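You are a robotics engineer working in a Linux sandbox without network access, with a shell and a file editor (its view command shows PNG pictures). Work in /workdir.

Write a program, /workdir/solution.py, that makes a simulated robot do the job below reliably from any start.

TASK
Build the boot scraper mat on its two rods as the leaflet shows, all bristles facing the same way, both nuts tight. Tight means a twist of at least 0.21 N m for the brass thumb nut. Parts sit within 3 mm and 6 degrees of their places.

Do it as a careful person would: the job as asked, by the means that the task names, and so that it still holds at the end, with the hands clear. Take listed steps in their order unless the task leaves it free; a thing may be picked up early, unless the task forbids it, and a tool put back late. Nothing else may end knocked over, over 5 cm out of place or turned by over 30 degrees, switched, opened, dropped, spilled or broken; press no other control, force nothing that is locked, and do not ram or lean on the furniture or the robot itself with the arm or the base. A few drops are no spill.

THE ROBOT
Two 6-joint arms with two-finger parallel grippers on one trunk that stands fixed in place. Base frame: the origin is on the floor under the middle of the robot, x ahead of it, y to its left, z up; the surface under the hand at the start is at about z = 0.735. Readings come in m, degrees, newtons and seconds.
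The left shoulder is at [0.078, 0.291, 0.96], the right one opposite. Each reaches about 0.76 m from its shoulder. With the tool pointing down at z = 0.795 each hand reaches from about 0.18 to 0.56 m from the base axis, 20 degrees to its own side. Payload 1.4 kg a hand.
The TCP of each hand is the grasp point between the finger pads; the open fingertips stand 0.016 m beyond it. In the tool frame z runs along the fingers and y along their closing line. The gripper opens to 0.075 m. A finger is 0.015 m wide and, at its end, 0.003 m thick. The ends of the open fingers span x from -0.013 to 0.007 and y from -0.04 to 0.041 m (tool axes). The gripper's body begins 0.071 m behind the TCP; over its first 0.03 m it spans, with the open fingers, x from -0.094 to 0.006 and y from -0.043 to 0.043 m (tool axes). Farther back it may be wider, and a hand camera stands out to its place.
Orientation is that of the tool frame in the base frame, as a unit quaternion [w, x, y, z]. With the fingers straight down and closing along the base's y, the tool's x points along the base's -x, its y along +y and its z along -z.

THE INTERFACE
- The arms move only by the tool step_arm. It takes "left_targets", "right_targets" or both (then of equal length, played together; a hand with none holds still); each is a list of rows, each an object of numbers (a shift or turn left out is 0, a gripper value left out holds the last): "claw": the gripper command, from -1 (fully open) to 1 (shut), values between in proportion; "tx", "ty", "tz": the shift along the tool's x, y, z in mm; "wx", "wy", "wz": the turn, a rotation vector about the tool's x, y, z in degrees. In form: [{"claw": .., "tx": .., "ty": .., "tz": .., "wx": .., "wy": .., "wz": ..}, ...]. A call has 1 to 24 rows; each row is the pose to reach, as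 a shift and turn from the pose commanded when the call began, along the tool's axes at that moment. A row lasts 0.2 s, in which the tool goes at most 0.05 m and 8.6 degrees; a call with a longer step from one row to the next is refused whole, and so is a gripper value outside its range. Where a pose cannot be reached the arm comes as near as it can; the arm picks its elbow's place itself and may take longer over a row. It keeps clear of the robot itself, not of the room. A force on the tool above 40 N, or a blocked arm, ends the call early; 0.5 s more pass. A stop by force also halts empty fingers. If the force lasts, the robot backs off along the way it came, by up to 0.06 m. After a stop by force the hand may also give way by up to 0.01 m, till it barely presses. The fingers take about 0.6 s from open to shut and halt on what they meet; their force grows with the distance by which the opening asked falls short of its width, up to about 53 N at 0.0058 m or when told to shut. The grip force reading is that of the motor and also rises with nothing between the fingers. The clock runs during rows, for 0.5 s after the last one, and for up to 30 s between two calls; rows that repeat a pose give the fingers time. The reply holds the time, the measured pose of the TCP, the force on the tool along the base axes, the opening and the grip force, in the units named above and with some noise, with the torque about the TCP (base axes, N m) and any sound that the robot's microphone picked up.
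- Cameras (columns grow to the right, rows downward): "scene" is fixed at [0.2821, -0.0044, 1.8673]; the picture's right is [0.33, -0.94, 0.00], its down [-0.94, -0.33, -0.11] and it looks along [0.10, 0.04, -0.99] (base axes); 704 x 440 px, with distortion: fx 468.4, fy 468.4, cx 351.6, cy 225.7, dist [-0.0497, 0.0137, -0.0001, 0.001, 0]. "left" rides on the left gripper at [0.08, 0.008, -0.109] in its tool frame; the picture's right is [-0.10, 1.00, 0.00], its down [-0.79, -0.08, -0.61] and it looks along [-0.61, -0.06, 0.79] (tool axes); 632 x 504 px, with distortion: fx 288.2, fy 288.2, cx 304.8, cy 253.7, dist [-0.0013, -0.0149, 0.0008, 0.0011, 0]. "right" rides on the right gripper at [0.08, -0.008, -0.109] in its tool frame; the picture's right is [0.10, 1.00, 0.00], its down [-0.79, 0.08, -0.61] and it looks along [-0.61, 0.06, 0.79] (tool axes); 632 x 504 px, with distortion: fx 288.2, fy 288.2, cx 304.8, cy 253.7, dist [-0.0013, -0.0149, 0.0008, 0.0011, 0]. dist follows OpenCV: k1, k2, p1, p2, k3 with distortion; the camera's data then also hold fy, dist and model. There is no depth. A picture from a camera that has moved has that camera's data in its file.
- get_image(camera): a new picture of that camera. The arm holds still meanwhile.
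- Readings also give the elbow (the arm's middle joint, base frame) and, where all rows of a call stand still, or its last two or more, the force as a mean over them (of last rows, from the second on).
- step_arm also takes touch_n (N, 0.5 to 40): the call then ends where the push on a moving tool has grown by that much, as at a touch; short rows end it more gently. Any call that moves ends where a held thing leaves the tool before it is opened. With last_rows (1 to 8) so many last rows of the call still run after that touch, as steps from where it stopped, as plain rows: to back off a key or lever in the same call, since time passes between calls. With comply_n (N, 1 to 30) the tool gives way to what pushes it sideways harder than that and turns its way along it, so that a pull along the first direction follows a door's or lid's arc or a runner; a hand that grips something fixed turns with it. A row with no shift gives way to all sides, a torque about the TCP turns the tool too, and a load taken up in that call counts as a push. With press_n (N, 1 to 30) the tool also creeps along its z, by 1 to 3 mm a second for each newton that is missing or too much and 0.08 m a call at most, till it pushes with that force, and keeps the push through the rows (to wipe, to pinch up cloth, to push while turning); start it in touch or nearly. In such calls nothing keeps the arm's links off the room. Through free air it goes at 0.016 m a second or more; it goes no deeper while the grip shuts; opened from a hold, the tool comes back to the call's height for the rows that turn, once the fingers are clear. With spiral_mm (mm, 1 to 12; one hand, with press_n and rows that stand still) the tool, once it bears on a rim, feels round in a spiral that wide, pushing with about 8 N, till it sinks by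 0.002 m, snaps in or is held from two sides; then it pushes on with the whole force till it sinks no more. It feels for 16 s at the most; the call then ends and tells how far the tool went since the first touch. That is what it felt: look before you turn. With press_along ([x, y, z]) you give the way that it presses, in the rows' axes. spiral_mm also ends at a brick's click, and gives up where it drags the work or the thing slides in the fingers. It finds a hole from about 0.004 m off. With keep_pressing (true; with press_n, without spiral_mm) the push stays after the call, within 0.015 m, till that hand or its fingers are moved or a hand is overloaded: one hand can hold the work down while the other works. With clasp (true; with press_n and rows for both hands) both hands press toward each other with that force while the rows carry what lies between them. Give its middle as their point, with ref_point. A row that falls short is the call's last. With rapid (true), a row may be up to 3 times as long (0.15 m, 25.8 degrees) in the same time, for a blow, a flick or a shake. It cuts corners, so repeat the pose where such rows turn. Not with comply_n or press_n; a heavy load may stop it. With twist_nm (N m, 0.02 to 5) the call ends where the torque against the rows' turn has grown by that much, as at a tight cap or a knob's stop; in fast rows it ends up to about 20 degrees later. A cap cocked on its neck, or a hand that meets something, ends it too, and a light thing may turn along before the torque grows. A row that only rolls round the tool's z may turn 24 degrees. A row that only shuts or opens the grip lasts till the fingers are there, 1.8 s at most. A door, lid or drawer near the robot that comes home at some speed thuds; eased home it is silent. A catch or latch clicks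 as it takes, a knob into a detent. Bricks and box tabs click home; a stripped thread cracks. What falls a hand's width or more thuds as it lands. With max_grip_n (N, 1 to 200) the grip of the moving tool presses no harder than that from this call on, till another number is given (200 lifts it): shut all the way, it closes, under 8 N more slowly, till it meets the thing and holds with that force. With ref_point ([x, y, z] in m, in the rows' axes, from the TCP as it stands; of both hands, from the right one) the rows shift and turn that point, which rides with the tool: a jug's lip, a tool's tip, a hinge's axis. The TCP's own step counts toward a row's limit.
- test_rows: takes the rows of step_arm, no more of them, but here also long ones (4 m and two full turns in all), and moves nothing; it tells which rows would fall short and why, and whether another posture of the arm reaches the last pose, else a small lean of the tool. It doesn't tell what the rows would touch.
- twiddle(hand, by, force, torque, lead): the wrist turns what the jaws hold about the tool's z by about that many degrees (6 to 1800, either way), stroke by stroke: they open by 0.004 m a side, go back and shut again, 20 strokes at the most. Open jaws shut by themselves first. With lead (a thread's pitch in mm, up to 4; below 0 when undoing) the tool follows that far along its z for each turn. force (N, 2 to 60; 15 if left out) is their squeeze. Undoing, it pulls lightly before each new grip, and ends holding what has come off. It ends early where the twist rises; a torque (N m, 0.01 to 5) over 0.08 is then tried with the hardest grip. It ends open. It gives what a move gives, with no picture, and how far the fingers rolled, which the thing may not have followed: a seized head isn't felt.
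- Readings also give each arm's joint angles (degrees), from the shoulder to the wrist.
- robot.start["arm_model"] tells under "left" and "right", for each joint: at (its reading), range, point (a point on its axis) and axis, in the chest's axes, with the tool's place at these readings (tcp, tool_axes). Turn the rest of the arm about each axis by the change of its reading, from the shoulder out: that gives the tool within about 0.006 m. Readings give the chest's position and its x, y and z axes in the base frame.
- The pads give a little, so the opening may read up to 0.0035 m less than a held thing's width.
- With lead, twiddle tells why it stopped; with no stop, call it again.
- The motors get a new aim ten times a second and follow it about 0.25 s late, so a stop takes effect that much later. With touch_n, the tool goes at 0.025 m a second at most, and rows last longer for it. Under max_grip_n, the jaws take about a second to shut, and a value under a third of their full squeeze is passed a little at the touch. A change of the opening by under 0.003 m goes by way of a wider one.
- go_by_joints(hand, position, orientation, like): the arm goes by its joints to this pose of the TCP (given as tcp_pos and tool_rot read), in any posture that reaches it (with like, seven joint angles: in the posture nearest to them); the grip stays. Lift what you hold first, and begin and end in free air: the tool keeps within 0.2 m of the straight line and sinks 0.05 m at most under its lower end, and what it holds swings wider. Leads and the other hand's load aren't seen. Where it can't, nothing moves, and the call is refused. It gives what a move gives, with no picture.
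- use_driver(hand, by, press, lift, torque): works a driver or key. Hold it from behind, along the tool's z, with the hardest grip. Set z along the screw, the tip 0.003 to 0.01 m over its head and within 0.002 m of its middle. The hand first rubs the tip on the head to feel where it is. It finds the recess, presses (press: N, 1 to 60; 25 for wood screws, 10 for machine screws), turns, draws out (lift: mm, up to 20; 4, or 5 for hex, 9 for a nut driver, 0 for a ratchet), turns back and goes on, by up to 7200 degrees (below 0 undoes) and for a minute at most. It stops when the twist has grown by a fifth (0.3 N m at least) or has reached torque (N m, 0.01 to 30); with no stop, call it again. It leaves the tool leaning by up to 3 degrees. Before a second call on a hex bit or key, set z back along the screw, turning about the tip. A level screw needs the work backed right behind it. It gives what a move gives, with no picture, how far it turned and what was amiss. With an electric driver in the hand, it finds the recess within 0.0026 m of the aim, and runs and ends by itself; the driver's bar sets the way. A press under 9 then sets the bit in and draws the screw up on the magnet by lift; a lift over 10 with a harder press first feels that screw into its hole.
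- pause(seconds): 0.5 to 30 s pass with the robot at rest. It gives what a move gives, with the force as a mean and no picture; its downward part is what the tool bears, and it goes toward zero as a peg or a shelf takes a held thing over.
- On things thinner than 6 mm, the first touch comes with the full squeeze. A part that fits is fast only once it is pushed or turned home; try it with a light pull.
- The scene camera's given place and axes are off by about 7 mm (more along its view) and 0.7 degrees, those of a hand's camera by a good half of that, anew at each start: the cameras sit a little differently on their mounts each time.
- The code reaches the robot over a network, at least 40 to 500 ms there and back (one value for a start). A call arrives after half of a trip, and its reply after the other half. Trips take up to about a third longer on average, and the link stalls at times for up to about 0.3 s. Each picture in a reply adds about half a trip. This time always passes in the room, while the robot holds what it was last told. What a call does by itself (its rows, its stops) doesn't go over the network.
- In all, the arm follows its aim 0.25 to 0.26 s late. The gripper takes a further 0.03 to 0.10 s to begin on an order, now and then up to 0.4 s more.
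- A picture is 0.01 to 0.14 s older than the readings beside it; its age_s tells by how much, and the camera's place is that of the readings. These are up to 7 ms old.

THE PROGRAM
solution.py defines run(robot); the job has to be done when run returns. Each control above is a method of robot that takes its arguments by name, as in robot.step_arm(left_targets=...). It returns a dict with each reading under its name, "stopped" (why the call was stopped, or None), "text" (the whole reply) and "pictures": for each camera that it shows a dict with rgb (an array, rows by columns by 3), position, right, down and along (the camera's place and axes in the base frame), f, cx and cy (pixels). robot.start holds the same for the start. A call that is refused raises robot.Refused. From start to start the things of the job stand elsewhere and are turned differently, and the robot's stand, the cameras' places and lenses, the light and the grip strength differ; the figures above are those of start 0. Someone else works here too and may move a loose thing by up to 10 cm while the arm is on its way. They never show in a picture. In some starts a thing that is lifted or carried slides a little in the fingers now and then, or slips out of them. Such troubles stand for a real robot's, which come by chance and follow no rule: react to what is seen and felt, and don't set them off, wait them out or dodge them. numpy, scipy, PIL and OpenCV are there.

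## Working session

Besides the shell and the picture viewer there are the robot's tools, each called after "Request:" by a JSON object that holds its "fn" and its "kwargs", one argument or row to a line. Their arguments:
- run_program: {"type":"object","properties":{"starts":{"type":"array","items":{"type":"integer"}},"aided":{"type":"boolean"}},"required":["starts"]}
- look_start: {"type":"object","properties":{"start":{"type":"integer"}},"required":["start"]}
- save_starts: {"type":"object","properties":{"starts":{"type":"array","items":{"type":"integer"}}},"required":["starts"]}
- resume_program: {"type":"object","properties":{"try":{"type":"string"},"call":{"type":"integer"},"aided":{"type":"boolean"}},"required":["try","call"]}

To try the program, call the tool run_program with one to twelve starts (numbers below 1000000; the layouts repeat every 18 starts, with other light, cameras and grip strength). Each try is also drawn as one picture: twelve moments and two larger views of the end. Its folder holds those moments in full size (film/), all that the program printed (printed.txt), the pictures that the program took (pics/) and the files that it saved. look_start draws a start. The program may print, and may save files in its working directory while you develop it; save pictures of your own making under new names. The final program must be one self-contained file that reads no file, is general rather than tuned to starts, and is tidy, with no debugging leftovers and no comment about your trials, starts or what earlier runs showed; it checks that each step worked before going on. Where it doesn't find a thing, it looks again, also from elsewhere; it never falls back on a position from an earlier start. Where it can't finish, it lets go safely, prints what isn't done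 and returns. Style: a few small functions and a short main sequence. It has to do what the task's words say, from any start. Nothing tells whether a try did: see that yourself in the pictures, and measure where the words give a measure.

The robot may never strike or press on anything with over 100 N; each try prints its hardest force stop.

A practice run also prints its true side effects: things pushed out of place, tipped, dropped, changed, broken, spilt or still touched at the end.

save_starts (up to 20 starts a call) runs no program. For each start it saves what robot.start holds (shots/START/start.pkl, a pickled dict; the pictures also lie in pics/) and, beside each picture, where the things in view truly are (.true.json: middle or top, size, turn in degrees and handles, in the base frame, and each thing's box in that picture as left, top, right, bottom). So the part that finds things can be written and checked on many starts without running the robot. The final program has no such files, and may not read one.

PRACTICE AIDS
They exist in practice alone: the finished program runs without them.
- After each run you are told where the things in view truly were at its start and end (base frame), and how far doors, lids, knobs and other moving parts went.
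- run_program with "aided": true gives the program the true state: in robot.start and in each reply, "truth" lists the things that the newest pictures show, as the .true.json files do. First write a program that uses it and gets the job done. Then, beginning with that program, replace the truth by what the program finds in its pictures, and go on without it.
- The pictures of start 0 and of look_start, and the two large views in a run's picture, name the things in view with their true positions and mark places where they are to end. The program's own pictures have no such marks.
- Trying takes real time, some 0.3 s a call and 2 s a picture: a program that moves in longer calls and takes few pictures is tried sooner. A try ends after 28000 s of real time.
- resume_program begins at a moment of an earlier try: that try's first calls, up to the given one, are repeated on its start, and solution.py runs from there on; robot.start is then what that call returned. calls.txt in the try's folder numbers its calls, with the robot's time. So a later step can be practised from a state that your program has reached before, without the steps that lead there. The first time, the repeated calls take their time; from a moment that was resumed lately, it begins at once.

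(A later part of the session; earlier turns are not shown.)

```bash
cd /workdir && cat src/i_thread.py src/j_long.py
```

```text
# ---------------------------------------------------------------- onto the rods

OVER_TIP = 0.007
TIPS = [Round((0, rod.middle[1], ROD_TOP - 0.0205), ROD_RADIUS, 0.02, 'any') for rod in RODS]


def over_rod(seat, height=OVER_TIP):
    """The pose at that height over the end of a seat's rod, or of a peg's pin."""
    return shift(*seat[:2, 3], height + (PIN_TOP if on_peg(seat) else ROD_TOP))


def looseness(kind, reach):
    """How far a part's pose may be off if its points may be off by reach."""
    return np.diag([reach, reach * (1 + kind.long), reach, (1200 - 700 * kind.long) * reach, 1200 * reach, 500 * reach * kind.long + 1e-6])


def lowest_heights(cell, arm, kind, seat, grips):
    """For each grip: how near to its seat the hand can bring a part from over the rods; infinity if not even onto them."""
    top = ROD_TOP - seat[2, 3]
    options = dict(opening=kind.release, cargo=NOTHING)
    heights = np.full(len(grips), np.inf)
    going = np.flatnonzero(reach_merit(cell, arm, seat @ grips, (top + 0.035, top + 0.015), **options) > 0.003)
    for height in np.linspace(top - kind.sink, 0, int(top / 0.008) + 1):
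        for step in (np.eye(4), BACK):
            merits = reach_merit(cell, arm, seat @ grips[going] @ step, [height], **options) if len(going) else np.zeros(0)
            going = going[merits > (0.005 if height < top - kind.sink else 0)]
        heights[going] = height
    return heights


def rod_costs(cell, arm, kind, seat, grips):
    """How awkward it is to put a part on the rods with each grip: by the way left to slide, and by a cramped arm."""
    joints = arm.model.solve(over_rod(seat) @ grips)
    costs = 0.3 * lowest_heights(cell, arm, kind, seat, grips) + 0.0002 * abs(joints[:, 4])
    return np.nan_to_num(costs + 0.004 * np.maximum(16 - arm.model.room(joints), 0), nan=np.inf, posinf=np.inf)


def watch(cell, arm, part, pose, helper=None, elsewhere=False):
    """Puts the arm's camera where it best tells a part's pose, alone or along with a helper's view."""
    joints, cameras = cell.viewpoints(arm, pose[:3, 3], 0.15 + 0.05 * part.kind.long, 0.4)
    joints, cameras = np.vstack([arm.joints, joints[:1200]]), np.vstack([[arm.tool @ arm.model.mount], cameras[:1200]])
    moved = norm((cameras - cameras[0])[:, :3, 3], axis=1) >= 0.08 * (elsewhere or cell.mishaps > 0)
    free = np.flatnonzero(moved & (cell.gaps(arm, joints) > 0.022))[:120]
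    other, loose, landmarks = np.vstack(arm.other.balls()), looseness(part.kind, 0.004), cell.landmarks()[-12:] + RODS

    def left(view):
        aim = view.behind(blocks_of(part.kind.shape, pose) + cell.part_blocks(part)).foresee(landmarks, np.eye(4), doubt(0.001, 0.001, 0.15, 0.15))
        return widened(view.behind(cell.screens(part)).foresee(part.kind.shape, pose, loose), carried(pose, aim))

    known, costs = loose if helper is None else left(helper), []
    for k in free:
        alone = left(arm.view.but(pose=cameras[k], balls=np.vstack([other, arm.balls(joints[k])[1]])))
        both, alone = (norm(spread, axis=1) @ [1, 1, 0.3, 3e-4, 3e-4, 1.6e-3] for spread in (narrowed(alone, known), alone))
        costs.append((both + 0.3 * alone) * (1 + 0.001 * norm(joints[k] - arm.joints)))
    for k in free[np.argsort(costs)[:8]]:
        path = cell.route(arm, joints[k])
        if path is not None:
            DEBUG('watch', arm.name, len(free), k, round(costs[list(free).index(k)] * 1e3, 2), (cameras[k, :3, 3] - pose[:3, 3]).round(2), joints[k].round())
            return cell.drive(arm, path) if k else None
    raise Failed(f'the {arm.name} arm has no place to watch from')


def look_closely(cell, arm, marks):
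    """A view whose camera is placed by these marks, as far as they show."""
    view = cell.look(arm)
    screened = view.behind([block for part in cell.parts for block in part.blocks()]).but(spread=EXACT)
    fit = refine([screened], marks, np.eye(4), view.spread, spans=(2, 1.5))
    DEBUG('rods', round(fit.support, 2), fit.shown, STEP(fit.pose))
    return view.corrected(fit, 0.0001) if fit.support > 0.5 else view


def measure_held(cell, arm, reach):
    """Finds the held part with both cameras, within about reach of where it should be, and notes how it is held."""
    part = arm.load
    views = [look_closely(cell, eye, TIPS if part.pose[2, 3] > 0.06 else PEGS).behind(cell.screens(part)) for eye in (arm, arm.other)]
    part.pose = arm.tool @ arm.hold
    VIEWS('held', views, part.kind.name, part.pose)
    fits = []
    for reach, widths in ((reach, (3, 2)), (0.008, (8, 5, 3, 2))):
        fits.append(locate(views, part.kind.shape, part.pose, looseness(part.kind, reach), widths, 5))
        fit = best_fit(fits)
        DEBUG('held', part.kind.name, round(fit.contrast, 2), (fit.met / (fit.shown + 1)).round(2), round(fit.weakest, 2), fit.shown.round(), STEP(inv(part.pose) @ fit.pose),
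              'sd', (norm(fit.spread, axis=1) * MM).round(1), 'tilt', np.degrees(fit.pose[:2, 2]).round(1))
        SHOW('held', views, part.kind.shape, fit.pose, 0.16 if part.kind.long else 0.04)
        seen = fit.support > 0.45 and (fit.met > 0.35 * fit.shown - 2).all() and fit.weakest > 0.36 * part.kind.long
        if seen and fit.weakest > 0.5:
            break
    if not seen:
        raise Failed(f'the {part.kind.name} is not seen in the hand')
    part.pose, arm.hold = fit.pose, inv(arm.tool) @ fit.pose


def upright(part, pose):
    """That pose, turned as the part is if that does not matter."""
    return pose if part.kind.long else pose @ turn(2, heading(part.pose))


def offset_from(part, goal):
    """How far the mouths of a part's holes are from those of the goal pose, across the rods."""
    return norm((part.holes() - part.holes(goal))[:, :2], axis=1).max()


def line_up(cell, arm, over):
    """Brings the held part to a pose over the rods' ends, as both cameras see it."""
    part = arm.load
    for attempt in range(6):
        measure_held(cell, arm, 0.0015 if attempt else 0.003)
        goal = upright(part, over)
        DEBUG('offset', round(offset_from(part, goal) * 1e3, 1), STEP(inv(goal) @ part.pose))
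        level = abs(part.pose[2, :2]).max() < 0.035 and abs(part.pose[2, 3] - goal[2, 3]) < 0.004
        if attempt and level and offset_from(part, goal) < 0.001 + 0.00015 * attempt:
            break
        arm.settle(arm.way_to(goal @ inv(arm.hold))[-1], 0.001)
    return goal


def dip(arm, goal, depth):
    """Lowers the held part to that depth below the rods' ends.

    It begins with the shoulder alone: at their height that is straight down, and the other joints stay put."""
    radius = norm((inv(arm.model.stand) @ arm.load.pose)[:2, 3]) - 0.02
    entered = arm.read[1] + np.degrees((arm.load.pose[2, 3] - ROD_TOP + 0.005) / radius)
    for _ in range(3):
        if arm.read[1] < entered - 0.12:
            arm.send(arm.aim + np.outer(np.linspace(0.25, 1, 4), [0, entered + 0.25 - arm.read[1], 0, 0, 0, 0]))
    DEBUG('entered', STEP(inv(goal) @ arm.load.pose))
    if arm.load.pose[2, 3] > goal[2, 3] - OVER_TIP - depth + 0.002:
        arm.follow(arm.way_to(shift(z=-OVER_TIP - depth) @ goal @ inv(arm.hold))[-1], metres=0.003)


def thread(cell, arm, seat, yaw):
    """Carries the held part over the rods, turned by yaw, and dips it onto them until it is seen to be on.

    After a miss it aims a little away from the side to which the part slid off."""
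    part = arm.load
    cell.travel(arm, arm.model.solve(over_rod(seat, 0.025) @ turn(2, yaw) @ inv(arm.hold)), settle=True)
    watch(cell, arm.other, part, over_rod(seat, 0.015) @ turn(2, yaw), cell.snap(arm))
    aside = np.zeros(2)
    for _ in range(4):
        goal = line_up(cell, arm, shift(*aside) @ over_rod(seat))
        dip(arm, goal, part.kind.sink + 0.003 * (not part.kind.long))
        measure_held(cell, arm, 0.002)
        DEBUG('dipped', STEP(inv(upright(part, over_rod(seat, 0))) @ part.pose))
        if part.holes()[:, 2].max() < over_rod(seat, -part.kind.caught)[2, 3] and offset_from(part, upright(part, seat)) < 0.003:
            return
        aside = 0.6 * aside - np.clip(0.4 * (part.pose - seat)[:2, 3], -0.001, 0.001)
        arm.settle(arm.way_to(goal @ inv(arm.hold)), 0.003)
    raise Failed(f'the {part.kind.name} does not go onto its rod')


def slide_down(cell, arm, seat):
    """Lowers a part on the rods as far as the hand can follow, and lets go.

    A long part rides loose between the fingers meanwhile, since it would lock on the rods in a firm grip."""
    part, kind = arm.load, arm.load.kind
    seat, grip = upright(part, seat), inv(arm.hold)
    start = part.pose[2, 3] - seat[2, 3]
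    height = min(lowest_heights(cell, arm, kind, seat, grip[None])[0], start)
    way = arm.way_to(shift(z=height) @ seat @ grip, shift(z=start) @ seat @ grip)
    cell.make_room(arm, np.vstack([way, arm.model.solve(shift(z=height) @ seat @ grip @ BACK)]))
    if kind.long:
        arm.open(kind.release)
    if start - height > 0.004:
        arm.follow(way, metres=0.008, touch_n=5)
    DEBUG('lowered', round(height, 3), STEP(inv(seat) @ part.pose))
    withdraw(arm, kind.release)
    part.pose = seat


def find_on_rods(cell, part, seat):
    """Looks for a released part on its rods, first on its seat, then all the way up, and tells if it is seated."""
    kind, higher = part.kind, []
    arm = min(cell.arms, key=lambda arm: norm((arm.tool - seat)[:3, 3]))
    spread = np.diag([0.0007, 0.0007, 0.0015, 1, 1, 0.3 * kind.long + 1e-6])
    for attempt, eye in enumerate((arm, arm.other) * 2):
        watch(cell, eye, part, seat, elsewhere=attempt > 1)
        views = [cell.look(eye).behind(cell.screens(part))]
        VIEWS('seated', views, kind.name, seat)
        heights = np.arange(0, ROD_TOP - seat[2, 3], 0.004) if attempt else [0]
        fit = best_fit(locate(views, kind.shape, shift(z=height) @ seat, spread, (3, 2), 2) for height in heights)
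        DEBUG('seated', kind.name, round(fit.contrast, 2), round(fit.support, 2), round(fit.weakest, 2), fit.shown.round(), STEP(inv(seat) @ fit.pose))
        SHOW('seated', views, kind.shape, fit.pose, 0.16 if kind.long else 0.04)
        if fit.support > 0.5 and fit.merit > 0.15:
            if part.holes(fit.pose)[:, 2].max() < seat[2, 3] + 0.0022:
                return True
            higher.append(fit)
        if len(higher) == 2:
            break
    if not higher:
        cell.parts.remove(part)
        raise Lost(f'the {kind.name} is not seen on its rod')
    part.pose = best_fit(higher).pose
    return False


def press_down(cell, part, seat):
    """Pushes on the higher end of a long part that sticks on the rods, with the shut fingers."""
    end = np.sign(part.pose[2, 1])
    pokes = np.array([shift(0, end * y, part.kind.height) @ pointing(yaw, lean) @ shift(-0.004, 0, -FINGERTIP)
                      for y in (0.06, 0.04) for lean in (60, 45, 75) for yaw in range(-60, 61, 20)])
    travel = part.pose[2, 3] - seat[2, 3]
    arm, poke, merit = max(((arm, *pair) for arm in cell.arms for pair in zip(pokes, reach_merit(
        cell, arm, seat @ pokes, (travel + 0.02, travel, max(travel - 0.015, 0)), opening=0, cargo=NOTHING, without=[part]))), key=lambda entry: entry[2])
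    if merit < 0.003:
        raise Failed(f'the {part.kind.name} sticks on the rods, out of reach')
    arm.open(0, max_grip_n=20)
    cell.travel(arm, arm.model.solve(shift(z=travel + 0.025) @ seat @ poke))
    arm.follow(arm.way_to(shift(z=max(travel - 0.04, -0.015)) @ seat @ poke), metres=0.008, touch_n=12)
    withdraw(arm, 0, upward(arm, 0.03) @ BACK)


# ---------------------------------------------------------------- long parts: from above into a level hand

MEETING_OPENING = 0.055
MEETING_HAND = hand_balls(MEETING_OPENING)


def side_grips(cell, arm, kind, seat):
    """The grips from the front, one finger on top and one below, that get a long part onto the rods, with their costs."""
    grips = np.array([shift(0.002, 0, kind.height / 2) @ pointing(yaw, 90) @ turn(2, roll) @ shift(z=-0.011)
                      for yaw in range(-40, 41, 5) for roll in (90, -90)])
    grips = grips[gap_to_blocks(place_balls(grips, MEETING_HAND), blocks_of(kind.shape)) > 0.008]
    costs = rod_costs(cell, arm, kind, seat, grips) + 0.012 * abs(grips[:, 1, 2])
    return [(cost, grip) for cost, grip in zip(costs, grips) if np.isfinite(cost)]


def meeting_poses(cell, giver, part, top, side):
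    """Poses in which a long part can pass from a grip from above to the other hand's grip from the front, the best first."""
    taker, count = giver.other, 12000
    poses = turn(2, RNG.uniform(-180, 180, count)) @ turn(1, RNG.normal(15, 30, count)) @ turn(0, RNG.normal(0, 25, count))
    poses[:, :3, 3] = place(giver.model.base, RNG.uniform((0.22, -0.25, 0.82), (0.52, 0.25, 1.1), (count, 3)))
    rooms = np.full(count, 20.0)
    for (arm, grip), step in product(((taker, side), (giver, top)), (np.eye(4), BACK)):
        rooms = np.minimum(rooms, arm.model.room(arm.model.solve(poses @ grip @ step)))
        poses, rooms = poses[rooms > 8], rooms[rooms > 8]
    merits = rooms / 200 - poses[:, 2, 3] + 0.3 * poses[:, 2, 2] - 0.3 * norm(poses[:, :2, 3] - part.pose[:2, 3], axis=1)
    poses, cargo = poses[np.argsort(-merits)[:150]], place_balls(inv(top), part.balls())
    for arm, tool, load in ((giver, top, cargo), (giver, top @ BACK, NOTHING), (taker, side, NOTHING), (taker, side @ BACK, NOTHING)):
        if len(poses):
            poses = poses[cell.gaps(arm, arm.model.solve(poses @ tool), MEETING_OPENING, load, [part], alone=True) > 0.02]

    def apart(pose):
        links, hand = giver.balls(giver.model.solve(pose @ top), MEETING_OPENING, cargo)
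        other_links, other_hand = taker.balls(taker.model.solve(pose @ side), MEETING_OPENING)
        return min(gap_to_balls(links, np.vstack([other_links, other_hand])), gap_to_balls(hand, other_links))

    return [pose for pose in poses[:40] if apart(pose) > 0.028]


def plan_meeting(cell, grasps, sides, choice_of=1):
    """The best grasp from above that can be passed on, the part's half turn, the other hand's grip and the meeting's poses."""
    choices = []
    for grasp in grasps:
        for (cost, side), flip in product(sides[grasp.arm.other], (0,) if grasp.part.kind is BAR else (0, 180)):
            top = turn(2, flip) @ grasp.grip
            apart = gap_to_balls(*(place_balls(grip, MEETING_HAND) for grip in (top, side)))
            if apart > 0.016:
                choices.append((cost - 8 * grasp.merit + 0.6 * abs(top[1, 3]) - 2 * min(apart, 0.028), grasp, flip, side))
    choices.sort(key=lambda choice: choice[0])
    for rank in thinned(len(choices), 60):
        _, grasp, flip, side = choices[rank]
        poses = meeting_poses(cell, grasp.arm, grasp.part, turn(2, flip) @ grasp.grip, side)
        if len(poses) >= choice_of:
            return grasp, flip, side, poses
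    return None


def long_planner(cell, kind, seat):
    """A function that gives the best grasp among some long parts for getting one to that seat, or None."""
    sides = {arm: side_grips(cell, arm, kind, seat) for arm in cell.arms}
    return lambda parts: (plan_meeting(cell, all_grasps(cell, parts), sides, 6) or [None])[0]


def hand_over(cell, giver, seat):
    """Passes a long part that is held from above to the other hand."""
    taker, part = giver.other, giver.load
    plan = plan_meeting(cell, [Grasp(0, giver, part, inv(giver.hold), 0)], {taker: side_grips(cell, taker, part.kind, seat)})
    if plan is None:
        raise Failed(f'the {part.kind.name} cannot be passed to the other hand')
    _, flip, side, poses = plan
    DEBUG('meeting', giver.name, STEP(inv(giver.hold)), flip, STEP(side), len(poses), STEP(poses[0]))
    giver.hold = giver.hold @ turn(2, flip)
    cell.park(taker)
    cell.travel(giver, giver.model.solve(poses[0] @ inv(giver.hold)))
    taker.open(MEETING_OPENING)
    cell.travel(taker, taker.model.solve(part.pose @ side @ BACK), settle=True)
    measure_held(cell, giver, 0.003)
    stopped = taker.follow(taker.way_to(part.pose @ side), metres=0.01)
    DEBUG('at side', STEP(inv(part.pose @ side) @ taker.tool))
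    if stopped or not close_on(taker, part, part.kind.height):
        withdraw(taker, MEETING_OPENING)
        raise Failed(f'the other hand did not get hold of the {part.kind.name}')
    withdraw(giver, part.kind.width + 0.025)
```

```bash
cd /workdir && cat src/k_nut.py src/m_main.py tmp/z1.py tmp/mk.sh tmp/dev.py tmp/ed.py tmp/t38.py
```

```text
# ---------------------------------------------------------------- the nuts

SNUG, TIGHT = 0.17, 0.38
STROKE_STEP, MOST_TURNS = 7.5, 10


def longest_stroke(cell, arm, nut, seat, lean):
    """Tool poses along the longest clockwise stroke that the arm can give a nut with this lean.

    The grip is so deep that it holds the nut all the way down the thread."""
    grip = shift(0.001, 0, 0.001) @ pointing(0, lean) @ shift(*-PAD_REAR[0])
    tools = seat @ turn(2, np.arange(180, -180, -STROKE_STEP)) @ grip
    free = np.flatnonzero(reach_merit(cell, arm, tools, (0.002, 0.02, 0.045), opening=NUT.release, cargo=NOTHING, without=[nut]) > 0.004)
    run = max(np.split(free, np.flatnonzero(np.diff(free) > 1) + 1), key=len)
    return tools[run[max(len(run) - 17, 0) // 2:][:17]]


def twist(arm, seat):
    """The torque with which the nut resists the hand, about its rod."""
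    force, moment = (np.array(arm.reply[arm.name + reading]) for reading in ('_contact_force', '_moment'))
    return (moment + np.cross(arm.tool[:3, 3] - seat[:3, 3], force))[2]


def steps_done(arm, tools):
    """The index of the pose along a stroke that the hand is nearest to."""
    return norm(to_step(inv(tools) @ arm.tool)[:, 3:], axis=1).argmin()


def tighten(arm, seat, tools):
    """Turns the nut on through these poses in small steps until it is tight, and gives the torque reached."""
    twists = [twist(arm, seat)] * 2
    for joints in paced(arm.model.solve(tools), 1, STROKE_STEP / 1.5):
        arm.follow(joints)
        twists.append(twist(arm, seat))
        DEBUG('tighten', round(heading(arm.load.pose), 1), round(twists[-1], 2))
        if np.mean(twists[-3:]) > TIGHT:
            break
    return np.mean(twists[-3:])


def screw_down(cell, nut, seat):
    """Turns a nut that is on its rod down stroke by stroke until it is tight."""
    arm, tools = max(((arm, longest_stroke(cell, arm, nut, seat, lean)) for arm, lean in product(cell.arms, (36, 43, 50, 56))),
                     key=lambda choice: len(choice[1]))
    DEBUG('strokes', arm.name, len(tools), STEP(tools[0]) if len(tools) else None)
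    if len(tools) < 4:
        raise Failed('the nut is out of reach')
    way, pushing = arm.model.solve(tools), arm.model.solve(shift(z=-0.004) @ tools)
    arm.open(NUT.release)
    cell.make_room(arm, way)
    cell.travel(arm, arm.model.solve(raised(tools[0], 0.04)), settle=True)
    back, torque = arm.way_to(tools[0]), 0
    for _ in range(int(MOST_TURNS * 360 / STROKE_STEP / (len(tools) - 1))):
        arm.settle(back, 0.002, degrees=8.2)
        if not close_on(arm, nut, NUT.width):
            break
        if torque < SNUG:
            arm.follow(np.vstack([pushing[1:-1], way[-1]]), degrees=8.2, twist_nm=0.2)
            torque = twist(arm, seat)
        DEBUG('stroke', round(torque, 2), STEP(inv(tools[-1]) @ arm.tool))
        if torque >= SNUG or arm.reply['stopped']:
            torque = tighten(arm, seat, tools[steps_done(arm, tools):])
        if torque > TIGHT:
            break
        arm.load = None
        arm.open(NUT.release)
        back = way[steps_done(arm, tools)::-1]
    withdraw(arm, NUT.release, upward(arm, 0.04))
    if torque <= TIGHT:
        raise Failed('the nut does not get tight')


# ---------------------------------------------------------------- the job

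LAYERS = (BAR, SPACER, SLAT, SPACER, BAR, SPACER, SLAT, SPACER, BAR, SLAT, WASHER, NUT)
ROD_LEANS = (0, 15, 30, 36, 42)
MOST_MISHAPS = 10


def seats():
    """The leaflet's steps: each part's kind and the pose in which it is to end."""
    height = BASE_TOP
    for kind in LAYERS:
        for y in (0,) if kind.long else (ROD_Y, -ROD_Y):
            yield kind, shift(0, y, height)
        height += kind.height


def best_yaw(cell, arm, kind, seat, grip):
    """The turn with which a round part best goes onto its rod in this grip, and its cost."""
    costs = rod_costs(cell, arm, kind, seat, turn(2, YAWS) @ grip)
    return YAWS[costs.argmin()], costs.min()


def round_planner(cell, kind, seat):
    """A function that gives the best grasp among some round parts for getting one to that seat, or None.

    Parts behind the stack and near it go first."""
    costs = {(arm, lean): best_yaw(cell, arm, kind, seat, pinch(kind, lean))[1] for arm, lean in product(cell.arms, ROD_LEANS)}

    def plan(parts):
        choices = [(cost - 12 * grasp.merit - 0.2 * part.pose[0, 3], grasp)
                   for (arm, lean), cost in costs.items() if np.isfinite(cost)
                   for part in parts for grasp in rate_grips(cell, arm, part, top_grips(part, [lean], [0]))[:1]]
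        return min(choices, key=lambda choice: choice[0], default=(0, None))[1]
    return plan


def fetch(cell, kind, seat):
    """Picks up a part for that seat, after laying it elsewhere if it lies badly, and gives that part."""
    if not cell.ready(kind):
        raise Lost(f'no {kind.name} is seen')
    plan = (long_planner if kind.long else round_planner)(cell, kind, seat)
    grasp = plan(cell.ready(kind))
    if grasp is None and relocate(cell, cell.ready(kind), lambda moved: plan([moved])):
        grasp = plan(cell.ready(kind))
    if grasp is None:
        raise Lost(f'no {kind.name} can be taken')
    pick(cell, grasp)
    return grasp.part


def put_on_rods(cell, arm, seat):
    """Takes the part in the arm's hand onto the rods and down them."""
    kind, yaw = arm.load.kind, 0
    if not kind.long:
        arm.hold = arm.hold @ turn(2, np.degrees(np.arctan2(-arm.hold[1, 0], arm.hold[1, 1])))
        yaw = best_yaw(cell, arm, kind, seat, inv(arm.hold))[0]
    elif abs(arm.hold[1, 2]) < 0.7:
        hand_over(cell, arm, seat)
        arm = arm.other
    thread(cell, arm, seat, yaw)
    slide_down(cell, arm, seat)


def mount(cell, kind, seat):
    """Gets a part of that kind onto that seat, going on from wherever an earlier attempt ended."""
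    part = next((part for part in cell.loose(kind) if cell.holder(part) or part.at_rods()), None)
    part = part or fetch(cell, kind, seat)
    if cell.holder(part):
        put_on_rods(cell, cell.holder(part), seat)
    elif kind is NUT:
        find_on_rods(cell, part, seat)
    if kind is NUT:
        CHECKPOINT(cell, 'nut')
        screw_down(cell, part, seat)
    for _ in range(4):
        if find_on_rods(cell, part, seat):
            part.pose, part.placed = seat, True
            return
        if kind.long:
            press_down(cell, part, seat)
    raise Failed(f'the {kind.name} does not come down to its place')


def get_clear(cell, arm):
    """Backs a hand off from whatever it is near, by the freest way; a held part comes straight up off the rods."""
    if cell.gaps(arm, arm.joints[None])[0] < 0.008:
        tools = [arm.tool @ step for step in (upward(arm, 0.04), BACK, upward(arm, 0.03) @ BACK)]
        if arm.load and arm.load.at_rods():
            tools = [shift(z=ROD_TOP + 0.025 - arm.load.pose[2, 3]) @ arm.tool]
        ways = [way for way in map(arm.way_to, tools) if (arm.model.room(way) > 0).all()]
        if ways:
            arm.follow(max(ways, key=lambda way: cell.gaps(arm, way).mean()), metres=0.01)


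def restock(cell):
    """Looks everything over anew, and puts right what has fallen."""
    empty_hands(cell)
    take_stock(cell, survey(cell))
    righted = [stand_up(cell, part) for part in cell.lying(SPACER) if part.toppled()]
    righted += [relocate(cell, [part]) for part in cell.lying(WASHER) if part.off_peg()]
    if any(righted):
        take_stock(cell, survey(cell))
    rescue_small_parts(cell)


def persist(cell, step, *arguments):
    """Does a step of the job. After a mishap it gets clear, looks again if a part is lost, and tries anew;
    after every third one it first lays down what it holds."""
    lost = False
    for cell.mishaps in range(MOST_MISHAPS + 1):
        try:
            for arm in cell.arms:
                get_clear(cell, arm)
            if cell.mishaps % 3 == 0:
                empty_hands(cell)
            if lost:
                restock(cell)
            lost = False
            return step(cell, *arguments)
        except Failed as failure:
            DEBUG('FAILED', failure); print(STATE['calls'], round(STATE['t']), failure)
            lost = lost or isinstance(failure, Lost)
            if cell.mishaps == MOST_MISHAPS:
                raise


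def leave(cell):
    """Lays down what the hands still hold, and takes them away from the work."""
    for arm in cell.arms:
        with suppress(Failed):
            get_clear(cell, arm)
            if arm.load:
                set_aside(cell, arm)
        with suppress(Failed):
            cell.park(arm)


def run(robot):
    cell, todo = Cell(COUNTED(robot)), list(seats())
    try:
        take_stock(cell, calibrate(cell))
        persist(cell, rescue_small_parts)
        while todo:
            CHECKPOINT(cell, f'before {todo[0][0].name} {todo[0][1][1:3, 3]}')
            persist(cell, mount, *todo[0])
            todo.pop(0)
    except Failed as failure:
        print(f'Not done: {failure}. Still to be mounted:', ', '.join(kind.name for kind, _ in todo))
    leave(cell)
    DEBUG('end'); print('end', STATE['calls'], round(STATE['t']), round(time.time() - STATE['t0']))
#!/bin/bash
cd /workdir; cat src/[a-y]*.py "$@" > solution.py && python3 -m py_compile solution.py && wc -l solution.py
import sys,pickle,time,glob; sys.path.insert(0,'/workdir/tmp')
from mont import mont,pic
for _f in sorted(glob.glob('/workdir/src/[a-y]*.py')): exec(compile(open(_f).read(),_f,'exec'))
np.set_printoptions(suppress=True,linewidth=180,precision=4)
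def draw(view,items,scale=1,crop=None,flip=False):
    im=cv2.resize(view.picture['rgb'],None,fx=scale,fy=scale,interpolation=cv2.INTER_CUBIC)
    for shape,pose in items:
        e,_=view.edges(shape,pose)
        for u,v in (view.project(place(pose,e.points))+.5)*scale-.5: cv2.circle(im,(int(round(u*16)),int(round(v*16))),10 if scale<3 else 16,(0,255,0),-1,cv2.LINE_AA,4)
    if crop is not None:
        u,v=(view.project(np.array(crop[0]))*scale).astype(int); r=int(crop[1]*scale); u=int(np.clip(u,0,im.shape[1])); v=int(np.clip(v,0,im.shape[0])); im=np.pad(im,((r,r),(r,r),(0,0)))[v:v+2*r,u:u+2*r]
    return im[::-1,::-1] if flip else im
def loadviews(f,spread=None):
    d=pickle.load(open(f,'rb')); V=[]
    for x in d[0]:
        v=View(*x[:5]); V.append(v)
        if len(x)>5: v.spread=x[5]
        elif spread is not None: v.spread=spread
    return (V,)+tuple(d[1:])
def sends(r):
    f=open(f'runs/{r}/sends.pkl','rb'); out=[]
    while True:
        try: out.append(pickle.load(f))
        except EOFError: return out

def sub(p,*pairs):
    p='/workdir/src/'+p if '/' not in p else p
    s=open(p).read()
    for a,b in pairs:
        assert a in s,(p,a[:70]); s=s.replace(a,b)
    open(p,'w').write(s)
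def cut(p,a,b,new):
    p='/workdir/src/'+p if '/' not in p else p
    s=open(p).read(); i=s.index(a); j=s.index(b,i) if b else len(s); open(p,'w').write(s[:i]+new+s[j:])

def rep(p,a,b): sub(p,(a,b))
from dev import *
import dev,re
out=[]
dev.DEBUG=lambda *a: out.append(a)
kind=next(k for k in KINDS if k.name.endswith(sys.argv[1]))
for f in sys.argv[3:]:
    (V,)=loadviews(f); out.clear(); t=time.time()
    P=find_parts([v.behind(blocks_of(CRADLE+RODS)) for v in V],kind,int(sys.argv[2]),[])
    got=lambda a:any(norm(p.pose[:2,3]*1e3-a[6][:2])<.2 for p in P)
    print(f[5:-4],len(P),' '.join('%s%.0f/%.0f/%.0f%s'%('*'*got(a),100*a[3],100*a[4],100*a[2],('T'*int(norm(a[6][3:5])>30)+'(%.0f,%.0f,%.0f)'%tuple(a[6][:3])) if norm(a[6][3:5])>30 or kind is not SPACER else '') for a in out if a[3]>.42),'%.0fs'%(time.time()-t),flush=True)
```

```bash
cd /workdir && ls runs | tail -15; ls runs/021_start56 | head -30; for s in 56 57 60 61 64 70 71; do echo "== $s"; grep -E "tighten|stroke " runs/021_start$s/debug.txt | awk '{printf "%s ", $0; print ""}' | sed -E 's/^\[[0-9]+ [0-9]+s c[0-9]+\] //' | awk '{ if ($1=="tighten") printf "t%s ", $3; else printf "S%s ", $2}'; echo; done
```

```text
016_start37
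016_start48
017_start37
018_start37
019_start37
020_start37
021_start56
021_start57
021_start60
021_start61
021_start62
021_start64
021_start66
021_start70
021_start71
calls.txt
debug.txt
film
film.png
pics
printed.txt
sends.pkl
solution.py
state1027.pkl
state111.pkl
state175.pkl
state219.pkl
state248.pkl
state297.pkl
state335.pkl
state368.pkl
state416.pkl
state442.pkl
state477.pkl
state525.pkl
state579.pkl
state608.pkl
state670.pkl
state720.pkl
state792.pkl
state840.pkl
state882.pkl
state991.pkl
v001_4_first.jpg
v002_6_first.jpg
== 56
S0.04 S0.1 S0.04 S0.02 S0.06 S0.01 S0.06 S0.01 S0.08 S0.03 S0.04 S0.02 S0.04 S0.01 S0.07 S0.07 S0.08 S0.11 S-0.04 t0.13 t0.14 t0.21 t0.14 t0.14 t0.15 t0.18 t0.21 t0.25 t0.31 t0.22 t0.32 t0.27 t0.32 t0.31 t0.44 t0.35 t0.35 t0.39 t0.36 t0.41 S0.05 S0.04 S0.04 S0.03 S0.05 S0.06 S0.02 S0.06 S0.04 S0.09 S0.07 S0.08 S0.05 S0.05 S0.1 S0.01 S0.02 S0.03 S-0.06 t0.1 t0.16 t0.14 t0.14 t0.17 t0.13 t0.16 t0.19 t0.18 t0.22 t0.19 t0.22 t0.26 t0.25 t0.26 t0.27 t0.27 t0.29 t0.58 t0.38 
== 57
S0.1 S0.01 S0.07 S0.07 S0.11 S0.03 S0.04 S0.04 S0.07 S0.05 S0.08 S0.02 S0.01 S0.08 S0.09 S0.03 S0.03 S0.08 S0.0 S0.01 S0.08 S0.06 S-0.07 t0.11 t0.09 t0.16 t0.11 t0.1 t0.22 t0.21 t0.19 t0.25 t0.25 t0.28 t0.25 t0.23 t0.27 t0.32 t0.27 S0.29 t0.18 t0.32 t0.3 t0.23 t0.18 t0.2 t0.19 t0.28 t0.31 t0.29 t0.26 t0.29 t0.37 t0.35 t0.3 t0.31 t0.34 t0.36 t0.4 t0.36 t0.72 S0.04 S0.06 S0.06 S0.02 S0.06 S0.05 S0.04 S0.05 S0.01 S0.02 S0.06 S0.07 S0.08 S0.06 S0.1 S0.01 S0.07 S0.08 S0.04 S-0.03 t0.09 t0.12 t0.15 t0.14 t0.1 t0.14 t0.17 t0.16 t0.17 t0.15 t0.2 t0.41 t0.2 t0.19 t0.17 t0.22 t0.2 t0.24 S0.22 t0.27 t0.28 t0.27 t0.36 t0.37 t0.39 t0.32 t0.62 
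== 60
S0.02 S0.0 S0.05 S0.06 S0.06 S0.07 S0.04 S0.04 S0.03 S0.02 S0.02 S0.02 S0.01 S0.04 S0.06 S0.09 S0.03 S0.05 S0.09 S0.02 t0.1 t0.18 t0.16 t0.39 t0.21 t0.3 t0.32 t0.34 t0.41 t0.43 S0.06 S0.05 S0.01 S0.06 S-0.01 S0.04 S0.04 S0.04 S0.02 S0.01 S0.01 S0.03 S0.06 S0.03 S0.03 S-0.02 S0.03 S0.08 S-0.02 t0.15 t0.22 t0.21 t0.26 t0.33 t0.31 t0.39 t0.44 t0.41 
== 61
S0.07 S0.03 S0.03 S0.0 S0.05 S0.05 S0.0 S0.04 S0.03 S0.02 S0.03 S0.04 S0.03 S0.02 S0.02 S0.02 S0.04 S0.1 S-0.02 t0.14 t0.24 t0.19 t0.13 t0.19 t0.23 t0.36 t0.3 t0.27 t0.26 t0.29 t0.34 t0.37 t0.46 S0.03 S0.03 S0.07 S0.01 S0.04 S0.03 S0.05 S0.06 S0.05 S0.01 S0.02 S0.0 S0.05 S0.02 S0.07 S0.02 S0.06 S0.08 S-0.02 t0.17 t0.18 t0.31 t0.23 t0.32 t0.2 t0.24 t0.25 t0.28 t0.3 t0.33 t0.36 t0.38 t0.36 t0.35 t0.45 
== 64
S0.08 S0.06 S0.04 S0.04 S0.01 S0.04 S0.0 S0.02 S0.07 S0.03 S0.06 S0.02 S0.09 S0.05 S0.01 S0.05 S0.02 S0.11 S-0.01 t0.18 t0.15 t0.17 t0.18 t0.26 t0.19 t0.22 t0.29 t0.35 t0.26 t0.31 t0.33 t0.31 t0.39 t0.38 t0.38 S0.02 S0.04 S0.02 S0.02 S0.03 S0.03 S0.03 S0.02 S0.04 S0.02 S0.0 S0.02 S0.05 S0.0 S0.04 S0.02 S0.02 S0.13 S-0.08 t0.17 t0.18 t0.18 t0.21 t0.19 t0.22 t0.26 t0.26 t0.22 t0.3 t0.29 t0.32 t0.28 t0.38 t0.33 t0.31 t0.35 t0.39 t0.4 t0.29 t0.43 t0.44 
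== 70
S0.03 S0.05 S0.05 S0.05 S0.04 S0.03 S0.04 S0.07 S0.03 S0.09 S0.06 S-0.0 S-0.01 S0.06 S0.06 S0.02 S0.07 S0.09 S-0.03 t0.08 t0.16 t0.13 t0.14 t0.12 t0.22 t0.22 t0.22 t0.21 t0.24 t0.22 t0.32 t0.39 t0.28 t0.34 t0.36 t0.39 t0.35 t0.42 S0.08 S0.02 S0.04 S0.04 S0.02 S0.04 S0.01 S0.06 S0.06 S0.01 S0.02 S-0.02 S-0.01 S0.03 S-0.02 S0.04 S0.01 S0.08 S-0.04 t0.07 t0.13 t0.11 t0.19 t0.12 t0.23 t0.22 t0.24 t0.21 t0.33 t0.29 t0.27 t0.34 t0.27 t0.3 t0.36 t0.31 t0.35 t0.33 t0.37 t0.36 t0.39 t0.37 t0.42 
== 71
S0.05 S0.05 S0.02 S0.01 S0.03 S0.05 S0.05 S0.04 S0.08 S0.03 S0.03 S0.08 S-0.01 S0.0 S-0.01 S0.05 S0.06 S0.04 S0.08 S0.06 S-0.02 t0.09 t0.12 t0.18 t0.15 t0.17 S-0.02 t0.15 t0.24 t0.14 t0.18 t0.16 t0.22 t0.24 t0.33 t0.22 t0.31 t0.32 t0.34 t0.36 t0.51 S0.06 S0.04 S0.07 S0.08 S0.06 S0.05 S0.08 S0.06 S0.03 S0.06 S0.04 S0.01 S0.05 S0.03 S0.07 S0.09 S0.05 S0.0 S0.08 S0.07 S-0.06 t0.11 t0.15 S-0.07 t0.08 t0.25 t0.21 t0.14 t0.29 t0.28 t0.2 t0.23 t0.42 t0.23 t0.28 t0.16 t0.2 t0.31 t0.3 t0.48 t0.27 t0.32 t0.44 t0.34 t0.3 t0.34 t0.4 t0.48 
```

```bash
cd /workdir && cat runs/021_start66/debug.txt | cut -c1-220 | head -60; ls runs/021_start66 runs/021_start66/pics
```

```text
[1 1s c0]    send l 4  err [ 0.7  0.2 -3.9] F [0.7, -0.4, -0.7] M [-0.05, 0.01, 0.01] w 0.0754 
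[2 3s c0]    send r 4  err [ 0.4  0.8 -1.4] F [1.4, 0.3, 0.7] M [-0.02, 0.02, -0.01] w 0.0748 
[3 4s c0]    send l 1  err [0.2 0.  0. ] F [-0.5, 0.0, 0.0] M [-0.02, 0.01, 0.03] w 0.0754 
[4 4s c9] fixture left 0.42 0.49 [423.] [-52.4 -90.5 -24.7  -0.5   3.9  -3. ]
[4 4s c11] fixture left 0.34 0.38 [381.] [ -57.  -168.   -24.8    2.5    5.7   -1.2]
[4 4s c12] fixture left 0.25 0.28 [407.] [  1.2 182.1  17.6  -4.3  -1.4  -3.6]
[5 17s c12]    send l 5  err [-0.8  1.7  0.1] F [0.0, 0.0, -0.2] M [0.0, 0.02, -0.01] w 0.0754 
[6 17s c21] fixture left 0.59 0.52 [406.] [-46.5 -88.3 -21.7   5.8   5.1   1. ]
[6 17s c23] fixture left 0.34 0.17 [394.] [ -48.4 -176.3  -17.8    0.1    4.    -0.1]
[6 17s c24] fixture left 0.32 0.36 [418.] [ -35.  -150.3  -43.9    8.7    3.4    3.9]
[7 32s c24]    send l 8  err [ 0.7 -0.5 -2.6] F [0.7, -0.4, 0.9] M [-0.01, -0.02, 0.02] w 0.0754 
[8 32s c32] fixture left 0.42 0.38 [181.] [ -61.8 -122.   -11.    -0.5    4.8   -0.5]
[8 32s c33] fixture left 0.3 0.29 [237.] [-62.3 -70.1   2.6  -3.   -0.3  -2.8]
[8 32s c35] fixture left 0.43 0.28 [178.] [ -66.9 -107.3   13.6   -2.6    1.8    0.1]
[9 44s c35]    send l 10  err [ 0.1  1.9 -0.6] F [0.2, 1.4, -0.1] M [-0.02, -0.03, -0.02] w 0.0754 
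[10 44s c43] fixture left 0.57 0.44 [330.] [-38.5 -75.8 -16.    0.2   4.6  -6. ]
[10 44s c45] fixture left 0.34 0.32 [286.] [ -43.  -223.2   24.8   -1.1   -2.9   17.1]
[10 44s c46] fixture left 0.23 0.22 [297.] [-162.5 -355.9   -5.3    0.2    1.1    8.9]
[11 60s c46]    send l 13  err [-1.2  0.2 -2.5] F [0.6, -0.3, 0.6] M [0.0, 0.0, 0.0] w 0.0754 
[13 62s c47]    send l 6  err [0.1 0.7 0.4] F [0.1, -0.9, -0.1] M [-0.01, 0.01, 0.02] w 0.0754 
[14 64s c47]    send r 11  err [-0.6  2.2  0.8] F [0.5, -0.6, 0.1] M [-0.01, 0.02, -0.03] w 0.0748 
[14 64s c47] end
runs/021_start66:
calls.txt
debug.txt
film
film.png
pics
printed.txt
sends.pkl
solution.py

runs/021_start66/pics:
000_left.json
000_left.png
000_right.json
000_right.png
000_scene.json
000_scene.png
004_left.json
004_left.png
007_left.json
007_left.png
010_left.json
010_left.png
013_left.json
013_left.png
016_left.json
016_left.png
```

```bash
cd /workdir && grep -il "crack" runs/021_*/debug.txt; cat tmp/sh.py tmp/mont.py; python3 tmp/sh.py 2 1.3 runs/021_start66/pics/004_left.png runs/021_start66/pics/007_left.png runs/021_start66/pics/013_left.png runs/021_start66/pics/000_left.png; ls shots; ls runs/*/pics/004_left.png | wc -l
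```

```text
import sys,cv2,glob; sys.path.insert(0,'/workdir/tmp')
from mont import *
cols,scale=int(sys.argv[1]),float(sys.argv[2]); F=sys.argv[3:]
mont([cv2.imread(f)[:,:,::-1] for f in F],cols,'/workdir/tmp/a.png',scale,[f.split('/')[-1] for f in F])
import cv2, numpy as np, pickle
def mont(ims,cols,path,scale=1,labels=None):
    ims=[cv2.resize(np.ascontiguousarray(i),None,fx=scale,fy=scale,interpolation=cv2.INTER_AREA if scale<1 else cv2.INTER_CUBIC) for i in ims]
    h=max(i.shape[0] for i in ims); w=max(i.shape[1] for i in ims); rows=-(-len(ims)//cols)
    M=np.zeros((rows*h,cols*w,3),np.uint8)
    for k,i in enumerate(ims):
        if i.ndim==2: i=np.dstack([i]*3)
        i=i.copy()
        cv2.putText(i,str(labels[k] if labels is not None else k),(3,14),0,.5,(0,255,0),1)
        M[k//cols*h:k//cols*h+i.shape[0],k%cols*w:k%cols*w+i.shape[1]]=i
    cv2.imwrite(path,M[:,:,::-1])
def pic(e): return next(iter(e['pictures'].values()))
0
1
10
11
12
13
14
15
16
17
2
3
4
5
6
7
8
9
41
```

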